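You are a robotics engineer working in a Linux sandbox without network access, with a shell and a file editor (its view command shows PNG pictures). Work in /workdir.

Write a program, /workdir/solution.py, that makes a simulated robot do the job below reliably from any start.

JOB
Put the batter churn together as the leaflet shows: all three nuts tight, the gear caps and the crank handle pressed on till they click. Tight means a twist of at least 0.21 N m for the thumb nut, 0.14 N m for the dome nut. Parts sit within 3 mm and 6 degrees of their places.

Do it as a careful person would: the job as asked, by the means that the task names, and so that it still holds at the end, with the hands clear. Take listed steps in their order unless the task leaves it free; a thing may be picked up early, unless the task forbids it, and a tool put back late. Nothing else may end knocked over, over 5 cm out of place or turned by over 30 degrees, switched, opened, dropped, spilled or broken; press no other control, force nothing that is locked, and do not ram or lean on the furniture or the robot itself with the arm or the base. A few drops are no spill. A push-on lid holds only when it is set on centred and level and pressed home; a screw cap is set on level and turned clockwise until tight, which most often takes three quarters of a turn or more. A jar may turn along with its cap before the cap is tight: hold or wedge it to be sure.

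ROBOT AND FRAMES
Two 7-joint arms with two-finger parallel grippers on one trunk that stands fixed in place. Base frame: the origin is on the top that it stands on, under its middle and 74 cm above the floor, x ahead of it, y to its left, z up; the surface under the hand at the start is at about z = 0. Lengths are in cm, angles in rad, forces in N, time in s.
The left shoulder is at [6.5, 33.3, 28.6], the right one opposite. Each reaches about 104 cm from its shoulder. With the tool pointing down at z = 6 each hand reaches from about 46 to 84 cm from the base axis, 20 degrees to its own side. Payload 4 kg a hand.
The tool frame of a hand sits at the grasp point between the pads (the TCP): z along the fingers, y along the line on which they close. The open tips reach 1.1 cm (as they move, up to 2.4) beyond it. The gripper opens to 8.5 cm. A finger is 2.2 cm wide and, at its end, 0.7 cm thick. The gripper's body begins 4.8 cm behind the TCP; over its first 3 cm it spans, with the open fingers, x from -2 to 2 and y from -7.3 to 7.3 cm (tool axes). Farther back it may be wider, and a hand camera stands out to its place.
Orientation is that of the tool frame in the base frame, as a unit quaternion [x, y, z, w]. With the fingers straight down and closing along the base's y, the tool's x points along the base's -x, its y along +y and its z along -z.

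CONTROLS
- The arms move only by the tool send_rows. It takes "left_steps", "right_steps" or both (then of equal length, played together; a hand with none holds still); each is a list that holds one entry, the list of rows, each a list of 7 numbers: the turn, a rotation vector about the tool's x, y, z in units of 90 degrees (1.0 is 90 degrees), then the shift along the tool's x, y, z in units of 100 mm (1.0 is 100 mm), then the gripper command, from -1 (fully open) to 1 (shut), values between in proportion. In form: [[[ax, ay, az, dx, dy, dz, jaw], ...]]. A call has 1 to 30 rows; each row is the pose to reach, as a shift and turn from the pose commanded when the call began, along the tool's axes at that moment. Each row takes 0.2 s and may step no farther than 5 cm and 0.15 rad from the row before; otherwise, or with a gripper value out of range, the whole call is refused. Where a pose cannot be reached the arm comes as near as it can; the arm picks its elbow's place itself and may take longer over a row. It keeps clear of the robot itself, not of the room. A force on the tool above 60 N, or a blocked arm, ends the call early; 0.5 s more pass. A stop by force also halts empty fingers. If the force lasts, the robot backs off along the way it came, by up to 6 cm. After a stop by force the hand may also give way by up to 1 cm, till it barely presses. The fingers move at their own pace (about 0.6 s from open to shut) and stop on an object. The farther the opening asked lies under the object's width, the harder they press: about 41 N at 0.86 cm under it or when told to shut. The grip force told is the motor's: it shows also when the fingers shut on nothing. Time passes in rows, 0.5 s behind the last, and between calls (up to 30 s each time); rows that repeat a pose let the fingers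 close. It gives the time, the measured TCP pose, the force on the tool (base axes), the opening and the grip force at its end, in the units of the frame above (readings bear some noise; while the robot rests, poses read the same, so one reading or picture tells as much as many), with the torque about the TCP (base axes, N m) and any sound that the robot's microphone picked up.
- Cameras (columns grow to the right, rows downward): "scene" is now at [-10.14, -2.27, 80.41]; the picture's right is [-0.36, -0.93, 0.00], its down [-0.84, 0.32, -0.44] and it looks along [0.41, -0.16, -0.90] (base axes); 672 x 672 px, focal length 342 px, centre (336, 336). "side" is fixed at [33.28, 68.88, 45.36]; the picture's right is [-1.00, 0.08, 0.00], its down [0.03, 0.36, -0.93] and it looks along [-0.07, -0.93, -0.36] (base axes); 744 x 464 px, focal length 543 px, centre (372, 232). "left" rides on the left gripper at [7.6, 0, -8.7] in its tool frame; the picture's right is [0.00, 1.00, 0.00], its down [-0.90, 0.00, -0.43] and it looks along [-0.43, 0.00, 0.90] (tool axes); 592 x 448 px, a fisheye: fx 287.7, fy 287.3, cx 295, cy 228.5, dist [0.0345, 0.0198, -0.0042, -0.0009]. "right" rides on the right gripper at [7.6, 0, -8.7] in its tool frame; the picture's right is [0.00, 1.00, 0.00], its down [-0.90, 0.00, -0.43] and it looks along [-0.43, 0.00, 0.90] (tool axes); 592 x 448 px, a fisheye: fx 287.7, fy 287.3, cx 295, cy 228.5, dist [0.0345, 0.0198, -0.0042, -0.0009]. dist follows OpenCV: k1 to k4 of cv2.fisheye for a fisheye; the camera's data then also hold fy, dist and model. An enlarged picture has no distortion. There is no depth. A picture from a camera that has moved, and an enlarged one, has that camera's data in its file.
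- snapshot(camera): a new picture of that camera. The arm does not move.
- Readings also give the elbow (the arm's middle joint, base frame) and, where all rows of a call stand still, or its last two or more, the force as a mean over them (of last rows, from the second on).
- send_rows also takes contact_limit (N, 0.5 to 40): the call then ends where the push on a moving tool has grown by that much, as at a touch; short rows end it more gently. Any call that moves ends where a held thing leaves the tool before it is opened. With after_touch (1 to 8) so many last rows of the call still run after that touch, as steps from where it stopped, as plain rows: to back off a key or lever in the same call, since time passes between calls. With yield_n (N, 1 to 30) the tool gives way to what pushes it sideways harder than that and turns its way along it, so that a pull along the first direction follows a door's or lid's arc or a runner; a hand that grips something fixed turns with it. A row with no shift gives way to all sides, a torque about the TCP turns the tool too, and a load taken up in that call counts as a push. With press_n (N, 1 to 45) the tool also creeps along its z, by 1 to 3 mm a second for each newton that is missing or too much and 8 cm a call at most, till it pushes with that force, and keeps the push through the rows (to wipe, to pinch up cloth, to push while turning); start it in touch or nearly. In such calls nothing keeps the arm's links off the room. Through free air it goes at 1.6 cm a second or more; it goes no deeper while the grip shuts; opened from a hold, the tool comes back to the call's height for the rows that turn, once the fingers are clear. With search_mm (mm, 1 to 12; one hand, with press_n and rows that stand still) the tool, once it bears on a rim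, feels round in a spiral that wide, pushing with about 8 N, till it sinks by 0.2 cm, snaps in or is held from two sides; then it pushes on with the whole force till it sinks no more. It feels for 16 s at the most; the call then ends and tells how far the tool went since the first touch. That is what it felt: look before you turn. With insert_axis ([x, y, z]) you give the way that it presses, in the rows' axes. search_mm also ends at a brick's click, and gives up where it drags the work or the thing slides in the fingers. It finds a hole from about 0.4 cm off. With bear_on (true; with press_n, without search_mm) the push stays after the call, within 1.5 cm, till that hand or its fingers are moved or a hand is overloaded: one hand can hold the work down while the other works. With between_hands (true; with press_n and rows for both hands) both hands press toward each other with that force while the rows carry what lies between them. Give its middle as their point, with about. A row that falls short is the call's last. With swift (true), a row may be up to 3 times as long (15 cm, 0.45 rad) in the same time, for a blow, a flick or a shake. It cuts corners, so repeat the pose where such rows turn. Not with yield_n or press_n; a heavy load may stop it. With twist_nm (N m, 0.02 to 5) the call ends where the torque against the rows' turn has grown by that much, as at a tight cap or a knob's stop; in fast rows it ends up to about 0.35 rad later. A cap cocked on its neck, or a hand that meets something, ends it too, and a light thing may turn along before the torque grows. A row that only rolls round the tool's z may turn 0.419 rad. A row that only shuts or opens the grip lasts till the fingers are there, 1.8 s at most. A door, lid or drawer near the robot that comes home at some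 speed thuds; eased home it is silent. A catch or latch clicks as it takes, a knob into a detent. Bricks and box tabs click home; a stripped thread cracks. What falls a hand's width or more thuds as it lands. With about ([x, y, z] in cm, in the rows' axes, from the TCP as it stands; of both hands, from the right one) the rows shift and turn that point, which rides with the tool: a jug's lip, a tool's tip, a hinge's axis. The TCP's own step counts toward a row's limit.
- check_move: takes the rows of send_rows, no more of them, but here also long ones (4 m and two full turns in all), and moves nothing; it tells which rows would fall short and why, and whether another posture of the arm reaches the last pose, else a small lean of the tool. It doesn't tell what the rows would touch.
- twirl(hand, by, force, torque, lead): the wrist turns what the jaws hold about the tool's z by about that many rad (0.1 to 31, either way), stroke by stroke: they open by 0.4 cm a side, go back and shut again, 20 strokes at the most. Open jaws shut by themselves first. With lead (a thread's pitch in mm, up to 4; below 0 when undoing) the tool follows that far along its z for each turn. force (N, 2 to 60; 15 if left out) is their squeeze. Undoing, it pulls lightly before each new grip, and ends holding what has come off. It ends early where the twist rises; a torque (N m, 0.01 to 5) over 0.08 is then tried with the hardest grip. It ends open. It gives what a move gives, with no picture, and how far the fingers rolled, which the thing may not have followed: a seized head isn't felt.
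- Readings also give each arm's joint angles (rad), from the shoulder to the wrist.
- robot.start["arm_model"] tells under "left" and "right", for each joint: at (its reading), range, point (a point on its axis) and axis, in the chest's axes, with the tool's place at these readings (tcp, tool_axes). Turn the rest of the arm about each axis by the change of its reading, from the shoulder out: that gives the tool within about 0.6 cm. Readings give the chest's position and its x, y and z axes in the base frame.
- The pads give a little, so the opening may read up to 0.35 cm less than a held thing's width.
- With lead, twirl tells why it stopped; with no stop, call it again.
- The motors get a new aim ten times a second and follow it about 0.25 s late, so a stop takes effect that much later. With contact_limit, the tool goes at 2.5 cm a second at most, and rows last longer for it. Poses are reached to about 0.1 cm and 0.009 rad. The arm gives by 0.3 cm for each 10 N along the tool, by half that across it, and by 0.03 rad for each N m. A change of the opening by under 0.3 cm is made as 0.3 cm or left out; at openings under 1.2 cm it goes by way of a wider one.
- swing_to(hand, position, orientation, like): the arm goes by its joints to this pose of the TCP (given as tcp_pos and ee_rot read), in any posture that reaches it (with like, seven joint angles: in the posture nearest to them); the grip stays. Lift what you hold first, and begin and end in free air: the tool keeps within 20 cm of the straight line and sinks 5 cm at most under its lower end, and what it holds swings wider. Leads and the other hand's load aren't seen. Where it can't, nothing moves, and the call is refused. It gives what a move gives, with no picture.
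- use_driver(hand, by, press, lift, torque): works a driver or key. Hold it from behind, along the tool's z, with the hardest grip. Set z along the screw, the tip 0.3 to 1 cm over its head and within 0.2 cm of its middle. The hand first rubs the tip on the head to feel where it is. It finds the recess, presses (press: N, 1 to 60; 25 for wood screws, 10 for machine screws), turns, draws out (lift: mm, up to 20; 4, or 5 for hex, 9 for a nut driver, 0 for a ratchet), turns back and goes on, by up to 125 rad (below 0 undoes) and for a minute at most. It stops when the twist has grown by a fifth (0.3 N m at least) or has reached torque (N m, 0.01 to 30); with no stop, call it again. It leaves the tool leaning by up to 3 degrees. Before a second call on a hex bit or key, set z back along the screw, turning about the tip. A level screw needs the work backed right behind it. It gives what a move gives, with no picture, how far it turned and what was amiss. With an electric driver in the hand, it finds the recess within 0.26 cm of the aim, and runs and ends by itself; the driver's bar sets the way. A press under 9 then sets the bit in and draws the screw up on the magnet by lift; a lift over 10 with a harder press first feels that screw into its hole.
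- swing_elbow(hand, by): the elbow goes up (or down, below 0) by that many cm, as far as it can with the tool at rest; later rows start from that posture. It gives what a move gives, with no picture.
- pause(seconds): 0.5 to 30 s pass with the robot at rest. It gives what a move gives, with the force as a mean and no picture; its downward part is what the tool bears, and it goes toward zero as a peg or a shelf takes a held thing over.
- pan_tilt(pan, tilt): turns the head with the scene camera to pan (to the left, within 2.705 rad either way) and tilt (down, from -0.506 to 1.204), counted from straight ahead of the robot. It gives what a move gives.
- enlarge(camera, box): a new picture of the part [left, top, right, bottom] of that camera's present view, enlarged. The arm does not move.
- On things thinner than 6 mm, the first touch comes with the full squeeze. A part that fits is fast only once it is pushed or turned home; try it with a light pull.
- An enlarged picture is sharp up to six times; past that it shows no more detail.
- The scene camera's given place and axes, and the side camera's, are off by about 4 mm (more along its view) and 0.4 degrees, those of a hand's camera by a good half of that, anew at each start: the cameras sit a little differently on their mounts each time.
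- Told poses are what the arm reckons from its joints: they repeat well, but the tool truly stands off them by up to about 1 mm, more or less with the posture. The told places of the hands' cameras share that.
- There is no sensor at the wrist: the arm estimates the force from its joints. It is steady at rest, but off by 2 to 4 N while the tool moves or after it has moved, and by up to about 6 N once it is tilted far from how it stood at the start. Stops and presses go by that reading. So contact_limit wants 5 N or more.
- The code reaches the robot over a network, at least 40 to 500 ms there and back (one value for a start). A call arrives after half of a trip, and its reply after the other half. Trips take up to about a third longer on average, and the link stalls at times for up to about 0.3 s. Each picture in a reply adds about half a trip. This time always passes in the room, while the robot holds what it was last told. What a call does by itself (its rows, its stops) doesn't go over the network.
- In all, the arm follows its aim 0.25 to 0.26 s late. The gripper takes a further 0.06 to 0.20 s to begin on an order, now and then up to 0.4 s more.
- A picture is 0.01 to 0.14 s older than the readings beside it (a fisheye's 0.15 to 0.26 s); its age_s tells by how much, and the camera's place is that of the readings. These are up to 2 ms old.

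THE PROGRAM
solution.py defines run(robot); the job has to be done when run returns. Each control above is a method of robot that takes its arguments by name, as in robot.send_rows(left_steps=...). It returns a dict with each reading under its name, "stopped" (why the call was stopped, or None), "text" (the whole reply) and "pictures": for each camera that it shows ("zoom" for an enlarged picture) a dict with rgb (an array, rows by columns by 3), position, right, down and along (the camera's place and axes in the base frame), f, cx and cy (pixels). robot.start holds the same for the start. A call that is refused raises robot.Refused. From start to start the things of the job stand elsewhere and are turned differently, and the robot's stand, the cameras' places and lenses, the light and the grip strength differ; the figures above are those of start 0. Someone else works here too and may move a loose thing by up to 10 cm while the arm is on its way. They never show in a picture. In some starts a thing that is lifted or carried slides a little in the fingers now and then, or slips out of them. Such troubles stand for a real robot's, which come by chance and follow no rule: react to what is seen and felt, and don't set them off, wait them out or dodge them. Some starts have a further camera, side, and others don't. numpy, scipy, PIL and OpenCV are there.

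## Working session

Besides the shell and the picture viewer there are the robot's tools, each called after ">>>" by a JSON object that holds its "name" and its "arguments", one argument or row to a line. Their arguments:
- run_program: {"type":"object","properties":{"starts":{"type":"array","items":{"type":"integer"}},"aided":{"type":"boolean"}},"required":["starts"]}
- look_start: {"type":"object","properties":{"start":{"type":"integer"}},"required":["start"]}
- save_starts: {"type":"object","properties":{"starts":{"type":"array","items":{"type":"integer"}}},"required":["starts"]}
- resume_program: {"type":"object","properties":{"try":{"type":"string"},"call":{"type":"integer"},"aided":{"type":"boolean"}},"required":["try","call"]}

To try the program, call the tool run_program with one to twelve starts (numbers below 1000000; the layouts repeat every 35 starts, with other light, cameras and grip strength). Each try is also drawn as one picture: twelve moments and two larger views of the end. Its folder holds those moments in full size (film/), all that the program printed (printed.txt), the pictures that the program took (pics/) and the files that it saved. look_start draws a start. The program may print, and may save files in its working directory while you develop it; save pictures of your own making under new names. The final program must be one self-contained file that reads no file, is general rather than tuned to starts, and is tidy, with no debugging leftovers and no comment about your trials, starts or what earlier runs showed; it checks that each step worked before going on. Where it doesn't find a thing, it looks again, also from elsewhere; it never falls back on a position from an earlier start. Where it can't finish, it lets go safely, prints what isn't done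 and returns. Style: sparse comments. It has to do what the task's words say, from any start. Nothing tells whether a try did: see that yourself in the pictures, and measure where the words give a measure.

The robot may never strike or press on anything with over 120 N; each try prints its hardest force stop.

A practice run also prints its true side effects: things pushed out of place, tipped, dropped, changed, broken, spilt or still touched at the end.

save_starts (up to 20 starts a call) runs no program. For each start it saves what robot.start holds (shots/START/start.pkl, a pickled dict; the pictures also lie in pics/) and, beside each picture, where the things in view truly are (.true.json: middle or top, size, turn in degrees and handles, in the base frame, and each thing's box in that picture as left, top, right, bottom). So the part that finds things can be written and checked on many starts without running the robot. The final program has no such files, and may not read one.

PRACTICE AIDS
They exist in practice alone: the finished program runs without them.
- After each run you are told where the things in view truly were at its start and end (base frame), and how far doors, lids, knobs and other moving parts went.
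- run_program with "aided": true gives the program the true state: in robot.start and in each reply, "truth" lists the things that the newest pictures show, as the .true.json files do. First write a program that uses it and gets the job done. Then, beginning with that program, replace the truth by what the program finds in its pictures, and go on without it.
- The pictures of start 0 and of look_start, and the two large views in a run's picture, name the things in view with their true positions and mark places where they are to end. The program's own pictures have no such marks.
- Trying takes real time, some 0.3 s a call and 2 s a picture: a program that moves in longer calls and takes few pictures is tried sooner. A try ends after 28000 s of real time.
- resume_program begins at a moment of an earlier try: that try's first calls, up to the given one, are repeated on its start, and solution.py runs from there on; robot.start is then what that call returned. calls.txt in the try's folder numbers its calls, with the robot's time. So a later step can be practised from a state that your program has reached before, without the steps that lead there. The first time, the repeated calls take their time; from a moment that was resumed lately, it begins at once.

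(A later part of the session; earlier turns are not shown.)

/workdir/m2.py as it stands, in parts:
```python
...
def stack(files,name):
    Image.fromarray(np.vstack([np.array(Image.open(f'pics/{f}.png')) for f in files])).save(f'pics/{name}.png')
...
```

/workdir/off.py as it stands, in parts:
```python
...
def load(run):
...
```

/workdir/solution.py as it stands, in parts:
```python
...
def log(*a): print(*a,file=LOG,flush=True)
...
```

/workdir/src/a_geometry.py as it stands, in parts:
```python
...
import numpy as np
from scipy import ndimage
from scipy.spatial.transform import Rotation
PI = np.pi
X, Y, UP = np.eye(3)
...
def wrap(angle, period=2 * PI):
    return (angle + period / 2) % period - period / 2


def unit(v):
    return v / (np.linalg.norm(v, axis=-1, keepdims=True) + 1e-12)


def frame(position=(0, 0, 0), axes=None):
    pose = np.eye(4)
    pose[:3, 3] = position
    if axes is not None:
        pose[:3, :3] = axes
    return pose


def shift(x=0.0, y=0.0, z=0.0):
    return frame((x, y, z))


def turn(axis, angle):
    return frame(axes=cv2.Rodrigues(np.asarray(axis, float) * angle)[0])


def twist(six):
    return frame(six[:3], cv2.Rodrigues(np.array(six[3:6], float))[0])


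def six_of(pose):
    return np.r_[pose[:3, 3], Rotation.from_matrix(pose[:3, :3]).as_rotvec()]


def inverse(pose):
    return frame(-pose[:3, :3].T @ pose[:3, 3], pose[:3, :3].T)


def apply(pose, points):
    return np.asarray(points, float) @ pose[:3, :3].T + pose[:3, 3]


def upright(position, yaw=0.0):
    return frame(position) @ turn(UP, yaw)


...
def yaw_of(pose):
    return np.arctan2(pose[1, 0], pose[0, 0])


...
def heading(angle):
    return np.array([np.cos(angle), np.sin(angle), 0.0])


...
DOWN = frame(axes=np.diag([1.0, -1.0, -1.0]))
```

View /workdir/pics/m1.png

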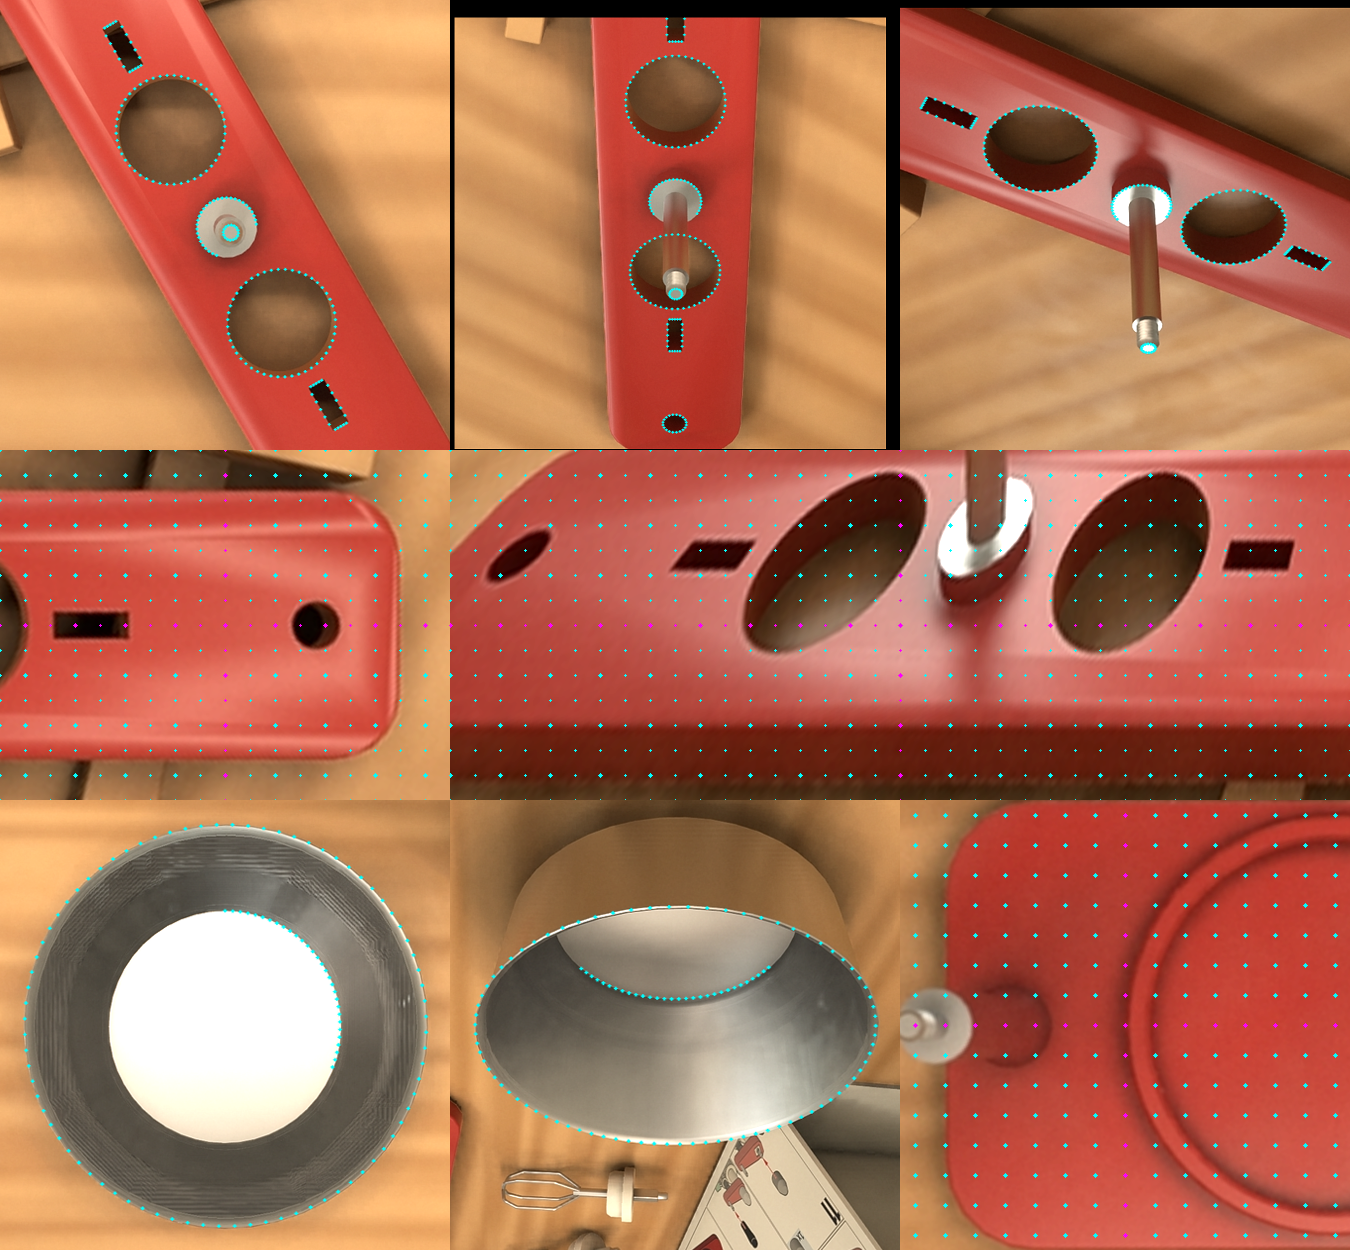

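View /workdir/pics/m2.png

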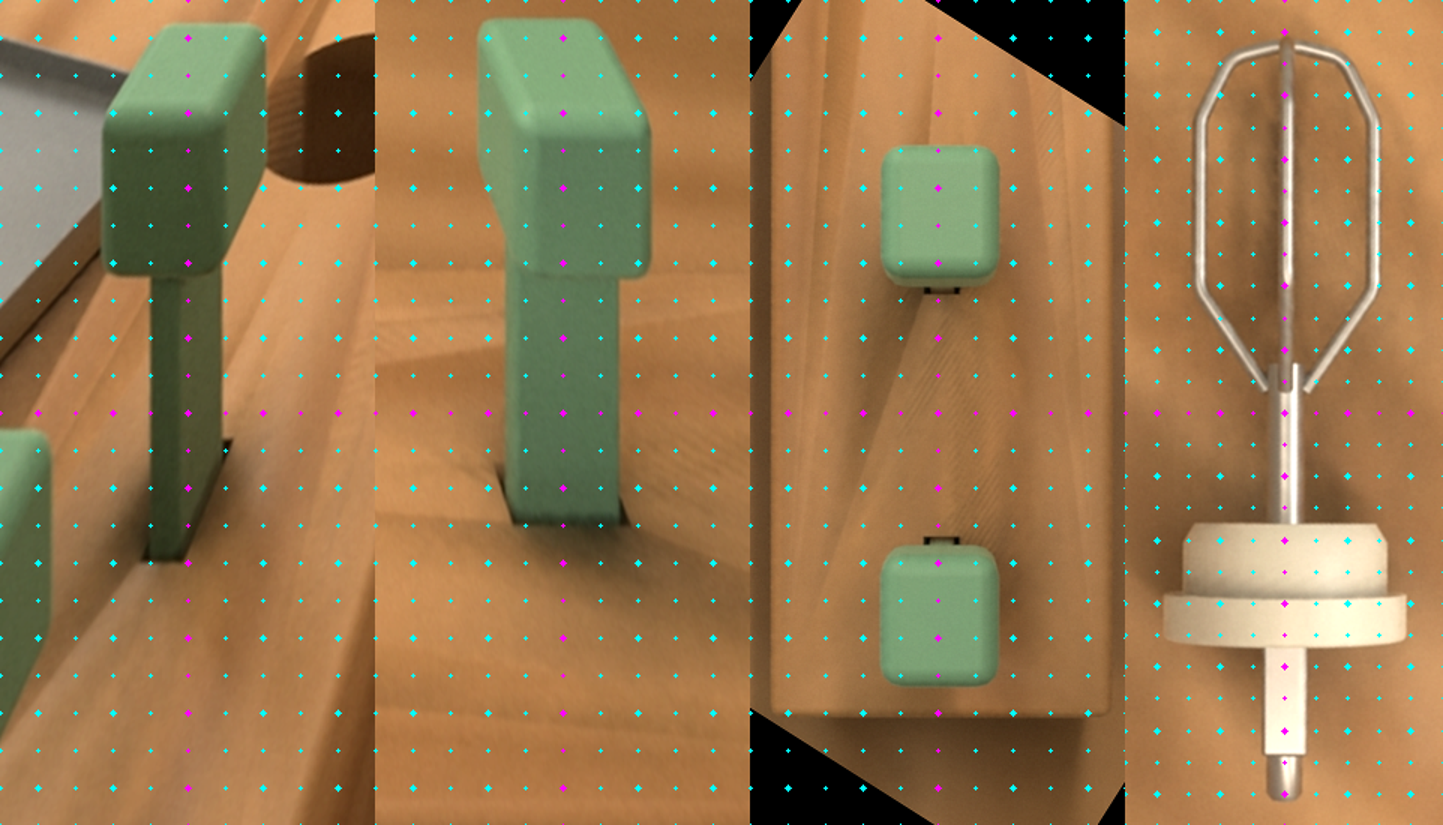

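```bash
cd /workdir; sed -i 's/^from scipy import ndimage/from scipy.spatial import ConvexHull, cKDTree/' src/a_geometry.py
cat > src/b_shapes.py <<'E'

# ---------------------------------------------------------------- shapes

# How a face differs from what lies beside it, as a direction in log RGB.
ANY = (0, 0, 0)
LIGHT = (0.58, 0.58, 0.58)
DARK = (-0.58, -0.58, -0.58)
RED = (0.8, -0.6, -0.2)
GREEN = (-0.9, 0.7, 0.2)
BRASS = (0.4, 0.4, -0.8)
PALE = (-0.7, 0.2, 0.7)
UNSEEN = (np.nan,) * 3


def ring(radius, count=24):
    angles = np.arange(count) * 2 * PI / count
    return radius * np.column_stack([np.cos(angles), np.sin(angles)])


def oblong(half_x, half_y, corner=0.0):
    if not corner:
        return np.array([(1, 1), (-1, 1), (-1, -1), (1, -1)]) * (half_x, half_y)
    return np.array([oblong(half_x - corner, half_y - corner)[k] + corner * heading((k + j / 4) * PI / 2)[:2]
                     for k in range(4) for j in range(5)])


def toothed(root, tip, count):
    steps = ((-0.29, root), (-0.16, tip), (0.16, tip), (0.29, root))
    return np.array([radius * heading((k + part) * 2 * PI / count)[:2] for k in range(count) for part, radius in steps])


def lifted(outline, z, at=(0, 0)):
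    return np.column_stack([outline + at, np.full(len(outline), float(z))])


class Shape:
    """A rigid thing as edges to look for, convex solids that hide edges, and points to keep clear of.

    An edge row holds a point, its tangent, the normals of its two faces, and
    its contrast as an outline and as a crease.
    """

    def __init__(self, spacing=0.25):
        self.spacing = spacing
        self.edges = np.zeros((0, 6, 3))
        self.cloud = np.zeros((0, 3))
        self.cones = []
        self.solids = []

    def edge(self, a, b, face, other, outline=ANY, crease=ANY):
        count = max(1, int(np.linalg.norm(b - a) / self.spacing))
        rows = [(a + (b - a) * (k + 1) / (count + 1), unit(b - a), face, other, outline, crease) for k in range(count)]
        self.edges = np.concatenate([self.edges, np.array(rows, float)])
        return self

    def rim(self, outline, z, at=(0, 0), tones=(ANY, ANY), hole=False, under=False, slope=0.0):
        corners = lifted(outline, z, at)
        for a, b in zip(corners, np.roll(corners, -1, 0)):
            side = unit(np.cross(b - a, UP)) * (-1 if hole else 1)
            self.edge(a, b, -UP if under else UP, unit(side + slope * UP), *tones)
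        return self

    def circle(self, radius, z, at=(0, 0), **options):
        count = int(np.clip(2 * PI * radius / self.spacing, 16, 72))
        return self.rim(ring(radius / np.cos(PI / count), count), z, at, **options)

    def solid(self, corners):
        hull = ConvexHull(corners)
        self.solids.append(np.unique(hull.equations.round(4), axis=0))
        points = []
        for a, b, c in corners[hull.simplices]:
            n = int(max(np.linalg.norm(b - a), np.linalg.norm(c - a), np.linalg.norm(c - b)) / (3 * self.spacing)) + 1
            i, j = np.triu_indices(n + 1)
            points.append(a + np.outer(i, b - a) / n + np.outer(n - j, c - a) / n)
        points = np.concatenate(points)
        keep = np.unique(np.round(points / (2 * self.spacing)), axis=0, return_index=True)[1]
        self.cloud = np.concatenate([self.cloud, points[keep]])
        return self

    def slab(self, outline, z0, z1, at=(0, 0)):
        return self.solid(np.concatenate([lifted(outline, z0, at), lifted(outline, z1, at)]))

    def prism(self, outline, z0, z1, at=(0, 0), tone=ANY, crease=LIGHT, base=True, uprights=False):
        self.slab(outline, z0, z1, at).rim(outline, z1, at, (tone, crease))
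        if base:
            self.rim(outline, z0, at, (tone, UNSEEN), under=True)
        if uprights:
            low = lifted(outline, z0, at)
            sides = unit(np.cross(np.roll(low, -1, 0) - low, UP))
            for corner, face, other in zip(low, sides, np.roll(sides, 1, 0)):
                self.edge(corner, corner + (z1 - z0) * UP, face, other, tone, UNSEEN)
        return self

    def rod(self, a, b, r0, r1, tone=ANY):
        self.cones.append((np.array(a, float), np.array(b, float), r0, r1, tone))
        return self

    def cone(self, z0, z1, r0, r1=None, at=(0, 0), tone=ANY, top=LIGHT, base=True, sides=True):
        r1 = r0 if r1 is None else r1
        slope = (r0 - r1) / (z1 - z0)
        self.solid(np.concatenate([lifted(ring(r0, 16), z0, at), lifted(ring(r1, 16), z1, at)]))
        if sides:
            self.rod((*at, z0), (*at, z1), r0, r1, tone)
        if top is not None:
            self.circle(r1, z1, at, tones=(tone, top), slope=slope)
        if base:
            self.circle(r0, z0, at, tones=(tone, ANY), under=True, slope=slope)
        return self

    def moved(self, pose):
        copy = Shape(self.spacing)
        copy.edges = self.edges.copy()
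        copy.edges[:, 0] = apply(pose, self.edges[:, 0])
        copy.edges[:, 1:4] = self.edges[:, 1:4] @ pose[:3, :3].T
        copy.cloud = apply(pose, self.cloud)
        copy.cones = [(apply(pose, a), apply(pose, b), *rest) for a, b, *rest in self.cones]
        copy.solids = [planes @ inverse(pose) for planes in self.solids]
        return copy

    def __add__(self, other):
        both = Shape(self.spacing)
        both.edges = np.concatenate([self.edges, other.edges])
        both.cloud = np.concatenate([self.cloud, other.cloud])
        both.cones, both.solids = self.cones + other.cones, self.solids + other.solids
        return both

    def hides(self, points, eye, inset=0.03):
        hidden = np.zeros(len(points), bool)
        for planes in self.solids:
            depth = points @ planes[:, :3].T + planes[:, 3] + inset
            rate = (eye - points) @ planes[:, :3].T
            cross = -depth / np.where(abs(rate) < 1e-9, 1e-9, rate)
            enter = np.where(rate <= -1e-9, cross, 0).max(1)
            leave = np.where(rate > -1e-9, cross, 1).min(1)
            hidden |= enter < leave
        return hidden

    def seen_from(self, eye):
        """Rows of point, tangent, outward direction and contrast for the edges that show."""
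        point, tangent, face, other, outline, crease = self.edges.transpose(1, 0, 2)
        sight = unit(eye - point)
        first, second = (face * sight).sum(1), (other * sight).sum(1)
        both = ((first > 0) & (second > 0))[:, None]
        tone = np.where(both & (second > 0.06)[:, None], crease, outline)
        rows = [np.stack([point, tangent, np.where(both, other, face + other), tone], 1)[(first > 0) | (second > 0)]]
        for a, b, r0, r1, tone in self.cones:
            length, axis = np.linalg.norm(b - a), unit(b - a)
            rise = (eye - a) @ axis
            across = eye - a - rise * axis
            cosine = (r0 + (r1 - r0) * rise / length) / (np.linalg.norm(across) + 1e-9)
            if abs(cosine) > 0.95:
                continue
            count = max(1, int(length / self.spacing))
            for sign in (1, -1):
                out = cosine * unit(across) + sign * np.sqrt(1 - cosine ** 2) * np.cross(axis, unit(across))
                start, run = a + r0 * out, b - a + (r1 - r0) * out
                rows.append(np.array([(start + run * (k + 1) / (count + 1), unit(run), out, tone) for k in range(count)]))
        rows = np.concatenate(rows)
        rows = rows[~np.isnan(rows[:, 3, 0])]
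        return rows[~self.hides(rows[:, 0], eye)]


# Places on the foot, and on the bridge as counted from the middle of its top.
POST_X, FOOT_TOP, BRIDGE_TOP, STUD_TOP = 10.8, 1.2, 11.4, 12.5
BEATER_X, SLOT_X, GEAR_Z, CAP_Z, CRANK_Z, DOME_Z, PIN_TOP = 3.4, 6.3, 0.7, 2.5, 4.1, 5.3, 6.2
CRANK_REACH, CRANK_THICK = 5.75, 1.1
SMALL_TEETH, LARGE_TEETH = 16, 29


def stud_shape():
    return Shape(0.15).cone(-1.1, -0.13, 0.4, top=None, base=False).cone(-0.13, 0, 0.4, 0.3, top=ANY, base=False)


def foot_shape():
    shape = Shape(0.6).prism(oblong(13, 7.5, 2.5), 0, FOOT_TOP, tone=RED, crease=UNSEEN, base=False)
    for x in (POST_X, -POST_X):
        post = Shape(0.15).circle(1.0, 10.2, (x, 0), tones=(PALE, PALE)).slab(ring(0.4, 8), 10.2, STUD_TOP - 0.1, (x, 0))
        shape = shape + post.circle(0.3, STUD_TOP, (x, 0)) + Shape(0.3).slab(ring(1.0, 16), FOOT_TOP, 10.2, (x, 0))
    return shape


def bowl_shape():
    shape = Shape(0.5).circle(8.24, 7.6, slope=-9).circle(5.84, 0.22, tones=(ANY, ANY))
    for k in range(16):
        a, b = heading(k * PI / 8), heading((k + 1) * PI / 8)
        shape.solid(np.array([r * side + z * UP for side in (a, b) for r, z in ((8.0, 2), (8.1, 2), (8.1, 7.5), (8.2, 7.5))]))
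    return shape


def bridge_shape():
    shape = Shape(0.7).prism(oblong(12.5, 2.7, 1.3), -1.2, 0, tone=RED, crease=UNSEEN)
    fine = Shape(0.25).cone(0, GEAR_Z, 0.9, tone=PALE, top=PALE, base=False, sides=False)
    fine.slab(ring(0.4, 12), GEAR_Z, DOME_Z).slab(ring(0.3, 8), DOME_Z, PIN_TOP - 0.1).circle(0.2, PIN_TOP)
    for sign in (1, -1):
        fine.circle(0.475, 0, (sign * POST_X, 0), tones=(ANY, LIGHT), hole=True)
        fine.circle(1.65, 0, (sign * BEATER_X, 0), tones=(RED, LIGHT), hole=True)
        fine.rim(oblong(0.76, 0.28), 0, (sign * SLOT_X, 0), (ANY, LIGHT), hole=True)
    return fine + shape


def thumb_nut_shape():
    shape = Shape(0.2).cone(0, 1.2, 1.31, tone=BRASS, top=LIGHT)
    return shape.circle(0.43, 1.2, tones=(ANY, LIGHT), hole=True)


def wiper_shape():
    head = Shape(0.2).prism(oblong(0.87, 0.77, 0.18), 0, 1.97, tone=GREEN, crease=UNSEEN, uprights=True)
    blade = Shape(0.3).prism(oblong(0.7, 0.22), -7.4, 0.1, tone=GREEN, crease=UNSEEN, base=False, uprights=True)
    return head + blade + Shape(0.1).rim(oblong(0.7, 0.22), -7.4, tones=(GREEN, UNSEEN), under=True)


def beater_shape():
    shape = Shape(0.22).cone(0, 0.7, 1.9, top=ANY).cone(-0.95, 0, 1.6, top=None, base=False)
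    shape.cone(-1.2, -0.95, 1.43, 1.6, top=None).cone(-3.3, -1.2, 0.25, top=None, base=False)
    shape.prism(oblong(0.325, 0.325), 0.7, CAP_Z, crease=ANY, base=False, uprights=True)
    shape.cone(CAP_Z, 3.15, 0.28, top=ANY, base=False)
    wire = ((0.3, -3.3), (1.35, -4.9), (1.35, -7.5), (0.85, -8.5), (0, -8.75))
    for k in range(4):
        bends = [r * heading(k * PI / 2) + z * UP for r, z in wire]
        for a, b in zip(bends[:3], bends[1:]):
            shape.rod(a, b, 0.08, 0.08)
        shape.cloud = np.concatenate([shape.cloud, bends])
    return shape


def small_gear_shape():
    shape = Shape(0.1).rim(oblong(0.4, 0.4), 1.8, tones=(LIGHT, LIGHT), hole=True)
    shape.rim(toothed(1.11, 1.28, SMALL_TEETH), 1.8, tones=(ANY, LIGHT))
    return shape + Shape(0.2).slab(ring(1.12, 16), 0, 1.8)


def large_gear_shape():
    shape = Shape(0.2).slab(ring(2.1, 20), 0, 1.4).rim(toothed(2.09, 2.26, LARGE_TEETH), 1.4, tones=(ANY, LIGHT))
    shape.cone(1.4, 3.4, 1.25, top=ANY, base=False).prism(oblong(0.74, 0.74), 3.4, 4.5, base=False)
    return shape + Shape(0.12).circle(0.44, 4.5, tones=(LIGHT, LIGHT), hole=True)


def cap_shape():
    shape = Shape(0.15).cone(0, 1.0, 0.8, tone=DARK, top=UNSEEN)
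    return shape.cone(1.0, 1.3, 0.8, 0.5, tone=DARK, base=False)


def crank_shape():
    half = [(6.7, 0.35), (6.05, 0.9), (0.8, 1.5), (-0.8, 1.5), (-1.5, 0.8)]
    outline = np.array(half + [(x, -y) for x, y in half[::-1]])
    shape = Shape(0.25).prism(outline, 0, CRANK_THICK, tone=RED, crease=UNSEEN)
    shape.slab(ring(0.33, 12), CRANK_THICK, 2.4, (CRANK_REACH, 0)).circle(0.27, 2.5, (CRANK_REACH, 0))
    return shape + Shape(0.15).rim(oblong(0.8, 0.8), CRANK_THICK, tones=(RED, LIGHT), hole=True)


def dome_nut_shape():
    return Shape(0.2).cone(0, 1.2, 1.25, top=ANY).cone(1.2, 1.8, 1.25, 0.8, top=ANY, base=False)


def handle_shape():
    shape = Shape(0.2).cone(0, 3.2, 0.9, 1.24, tone=DARK, top=UNSEEN)
    return shape.cone(3.2, 3.6, 1.24, 1.0, tone=DARK, base=False)

E
cat > src/c_vision.py <<'E'

# ---------------------------------------------------------------- seeing

CAMERA_LEAN = 0.4447
MOUNT = frame((7.57, 0, -8.7)) @ turn(Y, -CAMERA_LEAN) @ turn(UP, PI / 2)


def tip_reach(opening):
    return 2.4 - 5.7 * (1 - np.sqrt(1 - ((opening / 2 - 0.5) / 5.7) ** 2))


def hand_boxes(opening):
    """The gripper as boxes (low corner, high corner) in the tool frame, for one side of y."""
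    gap, tip = opening / 2, tip_reach(opening)
    return np.array([
        [(-1.1, gap, tip - 1.8), (1.1, gap + 0.8, tip)],
        [(-1.15, gap, tip - 3.8), (1.15, gap + 1.5, tip - 1.8)],
        [(-1.95, gap * 0.8, tip - 5.5), (1.95, gap + 2.9, tip - 3.8)],
        [(-2.0, 0, -8.0), (2.0, 4.9 + gap * 0.57, min(tip - 5.5, -4.8))],
        [(-3.2, 0, -14.0), (3.2, 3.8, -7.0)],
        [(-5.8, 0, -11.5), (-3.0, 1.8, -7.0)],
        [(3.0, 0, -12.0), (9.7, 1.6, -7.6)],
        [(0.0, 0, -15.8), (8.2, 4.7, -12.3)]])


class View:
    """A hand camera's picture with the place it was taken from."""

    def __init__(self, picture, tool, mount, opening):
        self.rgb, self.tool, self.opening = np.ascontiguousarray(picture["rgb"]), tool, opening
        self.focal = np.array([picture["f"], picture.get("fy", picture["f"])])
        self.centre = np.array([picture["cx"], picture["cy"]])
        self.bend = picture["dist"] if picture.get("model") == "fisheye" else None
        self.size = np.array(self.rgb.shape[1::-1])
        self.smooth = cv2.GaussianBlur(self.rgb.astype(np.float32), (0, 0), 0.8)
        self.cache = {}
        self.pose = tool @ mount
        self.fingers = Shape()
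        for (low, high), flip in itertools.product(hand_boxes(opening)[:5], (1, -1)):
            planes = np.column_stack([np.r_[np.eye(3), -np.eye(3)] * (1, flip, 1), np.r_[-high, low]])
            self.fingers.solids.append(planes @ inverse(tool))

    @property
    def eye(self):
        return self.pose[:3, 3]

    def pixels(self, local):
        if self.bend is None:
            return self.centre + self.focal * local[..., :2] / np.maximum(local[..., 2:], 0.1)
        radius = np.linalg.norm(local[..., :2], axis=-1, keepdims=True) + 1e-9
        angle = np.arctan2(radius, local[..., 2:])
        return self.centre + self.focal * local[..., :2] / radius * angle * np.polyval([*self.bend[::-1], 1], angle ** 2)

    def project(self, points):
        return self.pixels(apply(inverse(self.pose), points))

    def shows(self, points, margin=4):
        uv = self.project(points)
        inside = ((uv > margin) & (uv < self.size - 1 - margin)).all(1)
        return inside & ~self.fingers.hides(points, self.eye, -0.06)

    def scale(self, point):
        return self.focal[0] / np.linalg.norm(point - self.eye)

    def slopes(self, blur):
        level = int(np.clip(np.round(np.log2(max(blur, 1e-3) / 1.1)), 0, 4))
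        if level not in self.cache:
            image = self.smooth
            for _ in range(level):
                image = cv2.pyrDown(image)
            image = cv2.GaussianBlur(np.log(image + 14), (0, 0), 0.8)
            self.cache[level] = [cv2.Sobel(image, -1, dx, 1 - dx, scale=0.4) for dx in (1, 0)]
        return 2 ** level, self.cache[level]

    def sight(self, shape, pose, cover=None):
        """The shape's edge points that show here, with their normals in the picture and their contrast."""
        rows = shape.seen_from(apply(inverse(pose), self.eye))
        points = apply(pose, rows[:, 0])
        keep = self.shows(points)
        if cover is not None:
            keep &= ~cover.hides(points, self.eye, -0.04)
        rows = rows[keep]
        uv, ahead, out = (self.project(apply(pose, rows[:, 0] + 0.01 * step)) for step in (0, rows[:, 1], rows[:, 2]))
        normal = unit(ahead - uv)[:, ::-1] * (1, -1)
        normal *= np.where(((out - uv) * normal).sum(1) < 0, -1, 1)[:, None]
        return rows[:, 0], uv, normal, rows[:, 3]

    def nearest_edges(self, uv, normal, tone, reach):
        """How far along each normal the best edge lies, and how strong it is."""
        steps = np.arange(-reach - 1.5, reach + 1.6, 0.5)
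        line = uv[:, None] + normal[:, None] * steps[:, None]
        profile = sum(sample(self.smooth, line + k * (normal[:, ::-1] * (1, -1))[:, None]) for k in (-1.5, 0, 1.5)) / 3
        level = cv2.blur(profile, (11, 1), borderType=cv2.BORDER_REPLICATE)[:, 2:-2] + 14
        strength = contrast((profile[:, :-4] - profile[:, 4:]) / level, tone[:, None])
        steps, rows = steps[2:-2], np.arange(len(uv))
        peaks = (strength[:, 1:-1] >= strength[:, :-2]) & (strength[:, 1:-1] >= strength[:, 2:])
        merit = peaks * np.sqrt(np.maximum(strength[:, 1:-1], 0)) * np.exp(-0.5 * (steps[1:-1] / (0.6 * reach)) ** 2)
        k = merit.argmax(1) + 1
        before, peak, after = strength[rows, k - 1], strength[rows, k], strength[rows, k + 1]
        offset = steps[k] + 0.25 * np.clip((before - after) / np.minimum(before - 2 * peak + after, -1e-9), -1, 1)
        return offset, peak * peaks[rows, k - 1]


def sample(image, uv):
    uv = uv.astype(np.float32)
    return cv2.remap(image, uv[..., 0], uv[..., 1], cv2.INTER_LINEAR, borderMode=cv2.BORDER_REPLICATE)


def contrast(step, tone):
    return np.where(tone.any(-1), (step * tone).sum(-1), 0.8 * np.linalg.norm(step, axis=-1))


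def lattice(reach, step, axes=(X, Y)):
    ticks = np.arange(-int(reach / step), int(reach / step) + 1) * step
    return np.array(list(itertools.product(ticks, repeat=len(axes)))) @ np.array(axes)


def scan(shape, views, poses, offsets, step, cover=None, keep=3):
    """Tries each pose at each offset; returns the few that match the edges in the views best."""
    results = []
    for pose in poses:
        total, count = np.zeros(len(offsets)), 6
        for view in views:
            points, _, normal, tone = view.sight(shape, pose, cover)
            if not len(points):
                continue
            some = np.unique(np.linspace(0, len(points) - 1, 120).astype(int))
            points, normal, tone = apply(pose, points[some]), normal[some].astype(np.float32), tone[some]
            shrink, (across, down) = view.slopes(0.7 * step * view.scale(pose[:3, 3]))
            uv = view.project(points + offsets[:, None]) / shrink
            across, down = sample(across, uv), sample(down, uv)
            outward = contrast(-across * normal[:, :1] - down * normal[:, 1:], tone.astype(np.float32))
            sideways = 0.8 * np.linalg.norm(across * normal[:, 1:] - down * normal[:, :1], axis=-1)
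            total += np.tanh((outward - 0.7 * sideways) / 0.2).sum(1)
            count += len(points)
        for _ in range(min(keep, 2)):
            best = total.argmax()
            results.append((total[best] / count, frame(offsets[best]) @ pose))
            total[np.linalg.norm(offsets - offsets[best], axis=1) < 2.5 * step] = -1e9
    return [pose for _, pose in sorted(results, key=lambda result: -result[0])[:keep]]


def matches(shape, view, pose, reach, cover=None):
    """Model points with the picture's edge points that belong to them."""
    points, uv, normal, tone = view.sight(shape, pose, cover)
    if not len(points):
        return points, uv, normal, np.zeros(0)
    offset, strength = view.nearest_edges(uv, normal, tone, reach)
    return points, uv + normal * offset[:, None], normal, np.clip((strength - 0.025) / 0.06, 0, 1)


def solve(misses, values, spread, weight, softness, rounds=3):
    """Robust least squares on pixel misses, with the values drawn toward zero by their spread."""
    for _ in range(rounds):
        miss = misses(values)
        slope = np.column_stack([(misses(values + 1e-4 * step) - miss) / 1e-4 for step in np.eye(len(values))])
        trust = 0.25 * weight / (1 + (miss / softness) ** 2) / max(softness, 1) ** 2
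        normal = slope.T @ (slope * trust[:, None]) + np.diag(spread ** -2.0)
        values = values - np.linalg.solve(normal, slope.T @ (trust * miss) + values / spread ** 2)
    return values, np.linalg.inv(normal)


class Fit:
    """A shape's pose refined on the edges in some views, with the share of its edges that were found."""

    def __init__(self, shape, views, pose, spread, reach=0.25, cover=None, prior=None):
        prior = pose if prior is None else prior
        spread, values = np.array(spread, float), six_of(inverse(prior) @ pose)
        self.pose, self.score, self.count, self.doubt = pose, 0.0, 0, spread
        for share in (1, 0.7, 0.45, 0.3, 0.15, 0.1):
            reaches = [max(2.5, share * reach * view.scale(self.pose[:3, 3])) for view in views]
            found = [matches(shape, view, self.pose, r, cover) for view, r in zip(views, reaches)]
            weight = np.concatenate([match[3] for match in found])
            if len(weight) < 8:
                return

            def misses(values):
                placed = prior @ twist(values)
                return np.concatenate([((view.project(apply(placed, points)) - uv) * normal).sum(1)
                                       for view, (points, uv, normal, _) in zip(views, found)])

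            values, doubt = solve(misses, values, spread, weight, max(0.8, np.mean(reaches) / 4), 2)
            self.pose, self.doubt = prior @ twist(values), np.sqrt(np.diag(doubt))
        slack = np.concatenate([np.full(len(match[3]), np.hypot(0.9, 0.012 * view.scale(self.pose[:3, 3])))
                                for view, match in zip(views, found)])
        self.count = len(weight)
        self.score = (weight * np.exp(-0.5 * (misses(values) / slack) ** 2)).sum() / (self.count + 4)


def locate(shape, views, poses, offsets, step, spread, cover=None, keep=3):
    starts = scan(shape, views, poses, offsets, step, cover, keep)
    return max((Fit(shape, views, start, spread, 1.8 * step, cover) for start in starts), key=lambda fit: fit.score)

E
cat > src/d_arm.py <<'E'

# ---------------------------------------------------------------- arms

def box_distance(points, low, high):
    beyond = np.maximum(low - points, points - high)
    return np.linalg.norm(np.maximum(beyond, 0), axis=-1) + np.minimum(beyond.max(-1), 0)


def link_distance(points, a, b):
    share = np.clip((points - a) @ (b - a) / ((b - a) @ (b - a)), 0, 1)
    return np.linalg.norm(points - a - share[:, None] * (b - a), axis=1)


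class Linkage:
    """An arm as shoulder, elbow and wrist joints, sized from the robot's own model of it."""

    def __init__(self, model, chest):
        pose, points, axes = np.eye(4), [], []
        for at, point, axis in zip(model["at"], model["point"], model["axis"]):
            points.append(apply(pose, point) + chest)
            axes.append(pose[:3, :3] @ axis)
            pose = pose @ frame(point) @ turn(unit(np.array(axis)), -at) @ frame(-np.array(point))
        self.shoulder = np.r_[points[0][:2], points[1][2]]
        self.lengths = np.diff([points[1][2], points[3][2], points[5][2], (apply(pose, model["tcp"]) + chest)[2]])
        self.signs = np.round(np.sum(axes, axis=1))
        self.low, self.high = np.array(model["range"]).T

    def forward(self, joints):
        """The tool's pose, the elbow and the wrist."""
        a, pose, stops = joints * self.signs, frame(self.shoulder), []
        for k, length in enumerate(self.lengths):
            pose = pose @ turn(UP, a[2 * k]) @ turn(Y, a[2 * k + 1]) @ shift(z=length)
            stops.append(pose[:3, 3])
        return pose @ turn(UP, a[6] + PI), stops[0], stops[1]

    def solve(self, tool, roll_margin=0.2):
        """The elbow-up joint angles for a tool pose, or None."""
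        upper, lower, last = self.lengths
        wrist = tool[:3, 3] - last * tool[:3, 2] - self.shoulder
        span = np.linalg.norm(wrist)
        if not 15 < span < upper + lower - 1:
            return None
        swing = np.arctan2(wrist[1], wrist[0])
        lean = np.arctan2(np.hypot(*wrist[:2]), wrist[2]) - np.arccos((upper ** 2 + span ** 2 - lower ** 2) / (2 * upper * span))
        bend = PI - np.arccos((upper ** 2 + lower ** 2 - span ** 2) / (2 * upper * lower))
        rest = turn(Y, -lean - bend) @ turn(UP, -swing) @ tool @ turn(UP, PI)
        spin = np.arctan2(rest[1, 2], rest[0, 2]) if np.hypot(rest[0, 2], rest[1, 2]) > 0.02 else 0.0
        spin = wrap(spin, PI) if abs(spin) > 2.2 else spin
        rest = turn(UP, -spin) @ rest
        nod = np.arctan2(rest[0, 2], rest[2, 2])
        joints = np.array([swing, lean, 0, bend, spin, nod, yaw_of(turn(Y, -nod) @ rest)]) * self.signs
        margin = np.array([0.8, 0.1, 0, 0.06, 0.3, 0.08, roll_margin])
        if lean < -0.6 or (joints < self.low + margin).any() or (joints > self.high - margin).any():
            return None
        return joints

    def links(self, joints):
        """Capsules (end, end, radius) round the arm from its base to the gripper."""
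        tool, elbow, wrist = self.forward(joints)
        return [(self.shoulder * (1, 1, 0), self.shoulder - 8 * UP, 5.0), (self.shoulder, elbow, 6.0),
                (elbow, wrist, 5.2), (wrist, tool[:3, 3] - 17 * tool[:3, 2], 4.6)]


class Hand:
    def __init__(self, robot, side, readings):
        self.robot, self.side, self.readings = robot, side, readings
        self.linkage = Linkage(robot.start["arm_model"][side], np.array(robot.start["chest position"]))
        self.lens = View(robot.start.get("pictures", robot.start)[side], np.eye(4), MOUNT, 0)
        self.mount = MOUNT
        self.jaw = -1.0
        self.load = None
        self.grip = None
        self.heard = ""

    def read(self, name):
        return np.array(self.readings[f"{self.side}_{name}"], float)

    @property
    def pose(self):
        return frame(self.read("tcp_pos"), Rotation.from_quat(self.read("ee_rot")).as_matrix())

    @property
    def joints(self):
        return self.read("joint angles")

    @property
    def opening(self):
        return float(self.read("grip_width"))

    def call(self, control, **arguments):
        reply = getattr(self.robot, control)(**arguments)
        self.readings.update(reply)
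        self.heard += reply["text"]
        return reply

    def rows(self, steps, **options):
        rows = [[*(step[3:] / (PI / 2)), *(step[:3] / 10), self.jaw] for step in np.array(steps, float)]
        return self.call("send_rows", **{self.side + "_steps": [np.array(rows).tolist()]}, **options)

    def move(self, target, pace=2.5, **options):
        """Goes straight to a pose, by pace cm a row; returns why it was stopped, if it was."""
        while True:
            way = six_of(inverse(self.pose) @ target)
            roll_only = np.linalg.norm(way[:3]) < 0.3 and np.linalg.norm(way[3:5]) < 0.02
            count = int(max(np.linalg.norm(way[:3]) / pace, np.linalg.norm(way[3:]) / (0.13 if roll_only else 0.1))) + 1
            before = self.pose
            stopped = self.rows([way * (k + 1) / count for k in range(min(count, 30))], **options)["stopped"]
            if stopped or count <= 30 or np.allclose(before, self.pose, atol=0.05):
                return stopped

    def settle(self, target, within=0.025):
        for _ in range(5):
            miss = six_of(inverse(self.pose) @ target)
            if np.linalg.norm(miss[:2]) < within and abs(miss[2]) < 0.1 and np.linalg.norm(miss[3:]) < 0.008:
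                break
            self.move(target)

    def swing(self, target, joints):
        try:
            reply = self.call("swing_to", hand=self.side, position=target[:3, 3].tolist(), like=joints.tolist(),
                              orientation=Rotation.from_matrix(target[:3, :3]).as_quat().tolist())
        except self.robot.Refused:
            return False
        return not reply["stopped"] and np.linalg.norm(self.pose[:3, 3] - target[:3, 3]) < 0.5

    def open(self, width):
        self.jaw = float(np.clip(1 - width / 4.25, -1, 1))
        self.rows([np.zeros(6)])

    def glance(self):
        self.call("pause", seconds=0.5)
        picture = self.robot.snapshot(camera=self.side)["pictures"][self.side]
        return View(picture, self.pose, self.mount, self.opening)

    def look(self, points, border=0.6):
        """An enlarged picture that takes in the points."""
        self.call("pause", seconds=0.5)
        local = apply(inverse(self.pose @ self.mount), points)
        uv = np.clip(self.lens.pixels(local), 0, self.lens.size)
        half = np.ptp(uv, axis=0).max() / 2 + border * self.lens.focal[0] / np.linalg.norm(local, axis=1).mean()
        half = np.clip(half, 48, 200)
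        middle = np.clip((uv.min(0) + uv.max(0)) / 2, half, self.lens.size - half)
        box = [int(edge) for edge in (*(middle - half), *(middle + half))]
        picture = self.robot.enlarge(camera=self.side, box=box)["pictures"]["zoom"]
        return View(picture, self.pose, self.mount, self.opening)

E
cat > src/x_survey.py <<'E'
import pickle,time
def run(robot):
    rd=dict(robot.start); H={s:Hand(robot,s,rd) for s in('left','right')}; out=[]; L=open('log.txt','w'); t0=time.time()
    def go(h,T):
        q=h.linkage.solve(T)
        ok=q is not None and h.swing(T,q); print(h.side,T[:3,3].round(),None if q is None else q.round(2),ok,rd['time_s'],round(time.time()-t0),file=L,flush=True); return ok
    def park(h):
        s=np.sign(h.linkage.shoulder[1]); a=s*1.1
        go(h,upright(h.linkage.shoulder*(1,1,0)+30*heading(a)+38*UP,a-s*1.5)@DOWN)
    for h in H.values(): h.move(frame(UP*(40-h.pose[2,3]))@h.pose)
    park(H['left'])
    for side,s in(('right',-1),('left',1)):
        h=H[side]
        for (x,y),yaw in [((36,50),-1.2),((30,22),-1.9),((30,22),0.3),((30,50),0.6)] if s<0 else [((30,42),0.5),((32,14),0.3),((32,14),-1.9),((34,42),-1.4)]:
            T=upright((x,s*y,40),s*yaw)@DOWN@turn(Y,0.25)
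            if go(h,T):
                h.call('pause',seconds=.5); p=robot.snapshot(camera=side)['pictures'][side]
                out.append((side,p,h.pose,{k:H[k].joints for k in H}))
        if s<0: park(h)
    pickle.dump(out,open('survey.pkl','wb'))
E
cat src/a_*.py src/b_*.py src/c_*.py src/d_*.py src/x_survey.py > solution.py; python3 -c "
import solution as S,time
t=time.time()
for n in dir(S):
    if n.endswith('_shape'): s=getattr(S,n)(); print(n,len(s.edges),len(s.cloud),len(s.solids),len(s.seen_from(S.np.array([8,1,20.]))))
print(time.time()-t)
import pickle; d=pickle.load(open('shots/0/start.pkl','rb'))
for h in('left','right'):
    L=S.Linkage(d['arm_model'][h],S.np.array(d['chest position'])); T=L.forward(S.np.array(d[h+'_joint angles']))[0]; print(T.round(2)[:3,3],d[h+'_tcp_pos'],L.solve(T,0),L.forward(L.solve(T,0))[0].round(2)[:3,3])
"
```

```text
beater_shape 204 476 6 234
bowl_shape 144 472 16 144
bridge_shape 360 288 4 265
cap_shape 86 181 2 66
crank_shape 204 236 2 151
dome_nut_shape 103 212 2 92
foot_shape 232 1034 5 210
handle_shape 97 239 2 100
large_gear_shape 206 488 3 203
small_gear_shape 96 143 1 96
stud_shape 16 43 2 28
thumb_nut_shape 98 137 1 85
wiper_shape 400 138 2 113
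0.3111405372619629
[37.07 -5.37 34.19] [37.15, -5.67, 34.05] [8.90668956e-01 4.42608666e-01 0.00000000e+00 1.17500000e+00
 5.64703899e-04 1.52561649e+00 2.24961485e+00] [37.07 -5.37 34.19]
[ 41.93 -50.83  33.64] [42.72, -50.95, 33.42] [-4.61267243e-01  2.18304381e-01 -0.00000000e+00  1.51500000e+00
 -3.21768717e-04  1.40930563e+00 -2.67887482e+00] [ 41.93 -50.83  33.64]
```

>>> {"name": "run_program", "arguments": {
  "starts": [2,5,7,16]
}}

```text
start 2: the program ran to its end; ended at 64 s after 24 calls; force stops 0; side effects: none; picture: runs/006_start2/film.png
truly, at the start (base frame, cm): churn foot middle [29.5, 14.5, 6.3], turned 12.0 degrees; steel mixing bowl middle [41.5, 36.8, 3.8], turned -99.0 degrees; churn bridge middle [18.0, 40.5, 4.7], turned -77.0 degrees; wire beater middle [52.3, -16.8, 1.6], turned 145.0 degrees; bowl wiper middle [46.0, -28.2, 5.3], turned -77.0 degrees; small gear middle [24.4, -1.4, 1.3], turned -96.0 degrees; wire beater middle [46.7, -4.7, 1.8], turned -110.0 degrees; bowl wiper middle [47.2, -33.5, 5.3], turned -77.0 degrees; small gear middle [23.8, -6.9, 1.3], turned -96.0 degrees; large gear middle [31.4, -13.7, 2.7], turned -96.0 degrees; crank arm middle [28.2, -22.3, 1.7], turned -96.0 degrees; gear cap middle [29.7, -1.9, 1.1], turned -96.0 degrees; thumb nut middle [23.2, -12.5, 1.0], turned -96.0 degrees; gear cap middle [29.1, -6.9, 1.1], turned -96.0 degrees; thumb nut middle [22.6, -18.3, 1.0], turned -96.0 degrees; crank handle middle [22.0, -23.8, 2.2], turned -96.0 degrees
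truly, at the end (base frame, cm): churn foot middle [29.5, 14.5, 6.3], turned 12.0 degrees; steel mixing bowl middle [41.5, 36.8, 3.8], turned -99.0 degrees; churn bridge middle [18.0, 40.5, 4.7], turned -77.0 degrees; wire beater middle [52.3, -16.8, 1.6], turned 145.0 degrees; bowl wiper middle [46.0, -28.2, 5.3], turned -77.0 degrees; small gear middle [24.4, -1.4, 1.3], turned -96.0 degrees; wire beater middle [46.7, -4.7, 1.8], turned -110.0 degrees; bowl wiper middle [47.2, -33.5, 5.3], turned -77.0 degrees; small gear middle [23.8, -6.9, 1.3], turned -96.0 degrees; large gear middle [31.4, -13.7, 2.7], turned -96.0 degrees; crank arm middle [28.2, -22.3, 1.7], turned -96.0 degrees; gear cap middle [29.7, -1.9, 1.1], turned -96.0 degrees; thumb nut middle [23.2, -12.5, 1.0], turned -96.0 degrees; gear cap middle [29.1, -6.9, 1.1], turned -96.0 degrees; thumb nut middle [22.6, -18.3, 1.0], turned -96.0 degrees; crank handle middle [22.0, -23.8, 2.2], turned -96.0 degrees

start 5: the program ran to its end; ended at 50 s after 20 calls; force stops 0; side effects: none; picture: runs/006_start5/film.png
truly, at the start (base frame, cm): churn foot middle [26.7, -17.1, 6.3], turned 115.0 degrees; steel mixing bowl middle [42.2, 17.9, 3.8], turned 44.0 degrees; churn bridge middle [16.3, 17.2, 5.0], turned -95.0 degrees; wire beater middle [56.3, -55.2, 1.6], turned -161.0 degrees; bowl wiper middle [42.0, -54.7, 5.3], turned -93.0 degrees; small gear middle [22.8, -38.0, 1.3], turned -87.0 degrees; wire beater middle [2.5, -61.8, 1.6], turned -161.0 degrees; bowl wiper middle [41.7, -60.2, 5.3], turned -93.0 degrees; small gear middle [23.1, -43.6, 1.3], turned -87.0 degrees; large gear middle [31.6, -49.1, 2.7], turned -87.0 degrees; crank arm middle [29.8,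 -58.1, 1.7], turned -87.0 degrees; gear cap middle [28.1, -37.8, 1.1], turned -87.0 degrees; thumb nut middle [23.3, -49.2, 1.0], turned -87.0 degrees; gear cap middle [28.3, -42.8, 1.1], turned -87.0 degrees; thumb nut middle [23.6, -55.0, 1.0], turned -87.0 degrees; crank handle middle [23.9, -60.6, 2.2], turned -87.0 degrees
truly, at the end (base frame, cm): churn foot middle [26.7, -17.1, 6.3], turned 115.0 degrees; steel mixing bowl middle [42.2, 17.9, 3.8], turned 44.0 degrees; churn bridge middle [16.3, 17.2, 5.0], turned -95.0 degrees; wire beater middle [56.3, -55.2, 1.6], turned -161.0 degrees; bowl wiper middle [42.0, -54.7, 5.3], turned -93.0 degrees; small gear middle [22.8, -38.0, 1.3], turned -87.0 degrees; wire beater middle [2.5, -61.8, 1.6], turned -161.0 degrees; bowl wiper middle [41.7, -60.2, 5.3], turned -93.0 degrees; small gear middle [23.1, -43.6, 1.3], turned -87.0 degrees; large gear middle [31.6, -49.1, 2.7], turned -87.0 degrees; crank arm middle [29.8, -58.1, 1.7], turned -87.0 degrees; gear cap middle [28.1, -37.8, 1.1], turned -87.0 degrees; thumb nut middle [23.3, -49.2, 1.0], turned -87.0 degrees; gear cap middle [28.3, -42.8, 1.1], turned -87.0 degrees; thumb nut middle [23.6, -55.0, 1.0], turned -87.0 degrees; crank handle middle [23.9, -60.6, 2.2], turned -87.0 degrees

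start 7: the program ran to its end; ended at 42 s after 16 calls; force stops 1, the hardest at 65 N; side effects: none; picture: runs/006_start7/film.png
truly, at the start (base frame, cm): churn foot middle [30.0, 4.5, 6.3], turned -6.0 degrees; steel mixing bowl middle [39.6, 40.1, 3.8], turned -114.0 degrees; churn bridge middle [20.1, 43.8, 5.3], turned 91.0 degrees; wire beater middle [47.5, -7.8, 4.2], turned -167.0 degrees; bowl wiper middle [46.4, -25.6, 5.3], turned -90.0 degrees; small gear middle [27.6, -10.0, 1.3], turned -90.0 degrees; wire beater middle [42.4, -40.9, 1.6], turned -79.0 degrees; bowl wiper middle [46.4, -31.1, 5.3], turned -90.0 degrees; small gear middle [27.6, -15.6, 1.3], turned -90.0 degrees; large gear middle [35.9, -21.5, 2.7], turned -90.0 degrees; crank arm middle [33.6, -30.4, 1.7], turned -90.0 degrees; gear cap middle [32.9, -10.0, 1.1], turned -90.0 degrees; thumb nut middle [27.6, -21.2, 1.0], turned -90.0 degrees; gear cap middle [32.9, -15.0, 1.1], turned -90.0 degrees; thumb nut middle [27.6, -27.0, 1.0], turned -90.0 degrees; crank handle middle [27.6, -32.6, 2.2], turned -90.0 degrees
truly, at the end (base frame, cm): churn foot middle [30.0, 4.5, 6.3], turned -6.0 degrees; steel mixing bowl middle [39.6, 40.1, 3.8], turned -114.0 degrees; churn bridge middle [20.1, 43.8, 5.3], turned 91.0 degrees; wire beater middle [47.5, -7.8, 4.2], turned -167.0 degrees; bowl wiper middle [46.4, -25.6, 5.3], turned -90.0 degrees; small gear middle [27.6, -10.0, 1.3], turned -90.0 degrees; wire beater middle [42.4, -40.9, 1.6], turned -79.0 degrees; bowl wiper middle [46.4, -31.1, 5.3], turned -90.0 degrees; small gear middle [27.6, -15.6, 1.3], turned -90.0 degrees; large gear middle [35.9, -21.5, 2.7], turned -90.0 degrees; crank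 arm middle [33.6, -30.4, 1.7], turned -90.0 degrees; gear cap middle [32.9, -10.0, 1.1], turned -90.0 degrees; thumb nut middle [27.6, -21.2, 1.0], turned -90.0 degrees; gear cap middle [32.9, -15.0, 1.1], turned -90.0 degrees; thumb nut middle [27.6, -27.0, 1.0], turned -90.0 degrees; crank handle middle [27.6, -32.6, 2.2], turned -90.0 degrees

start 16: the program ran to its end; ended at 53 s after 20 calls; force stops 0; side effects: none; picture: runs/006_start16/film.png
truly, at the start (base frame, cm): churn foot middle [42.6, -11.4, 6.3], turned -84.0 degrees; steel mixing bowl middle [38.0, 18.2, 3.8], turned 31.0 degrees; churn bridge middle [12.4, 1.4, 4.7], turned 108.0 degrees; wire beater middle [26.2, -25.4, 1.8], turned 169.0 degrees; bowl wiper middle [45.3, -49.7, 5.3], turned -90.0 degrees; small gear middle [23.0, -38.7, 1.3], turned -83.0 degrees; wire beater middle [66.1, -47.0, 1.6], turned 171.0 degrees; bowl wiper middle [45.4, -55.2, 5.3], turned -90.0 degrees; small gear middle [23.7, -44.2, 1.3], turned -83.0 degrees; large gear middle [32.7, -49.0, 2.7], turned -83.0 degrees; crank arm middle [31.5, -58.1, 1.7], turned -83.0 degrees; gear cap middle [28.2, -38.0, 1.1], turned -83.0 degrees; thumb nut middle [24.4, -49.8, 1.0], turned -83.0 degrees; gear cap middle [28.9, -42.9, 1.1], turned -83.0 degrees; thumb nut middle [25.1, -55.5, 1.0], turned -83.0 degrees; crank handle middle [25.9, -61.1, 2.2], turned -83.0 degrees
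truly, at the end (base frame, cm): churn foot middle [42.6, -11.4, 6.3], turned -84.0 degrees; steel mixing bowl middle [38.0, 18.2, 3.8], turned 31.0 degrees; churn bridge middle [12.4, 1.4, 4.7], turned 108.0 degrees; wire beater middle [26.2, -25.4, 1.8], turned 169.0 degrees; bowl wiper middle [45.3, -49.7, 5.3], turned -90.0 degrees; small gear middle [23.0, -38.7, 1.3], turned -83.0 degrees; wire beater middle [66.1, -47.0, 1.6], turned 171.0 degrees; bowl wiper middle [45.4, -55.2, 5.3], turned -90.0 degrees; small gear middle [23.7, -44.2, 1.3], turned -83.0 degrees; large gear middle [32.7, -49.0, 2.7], turned -83.0 degrees; crank arm middle [31.5, -58.1, 1.7], turned -83.0 degrees; gear cap middle [28.2, -38.0, 1.1], turned -83.0 degrees; thumb nut middle [24.4, -49.8, 1.0], turned -83.0 degrees; gear cap middle [28.9, -42.9, 1.1], turned -83.0 degrees; thumb nut middle [25.1, -55.5, 1.0], turned -83.0 degrees; crank handle middle [25.9, -61.1, 2.2], turned -83.0 degrees
```

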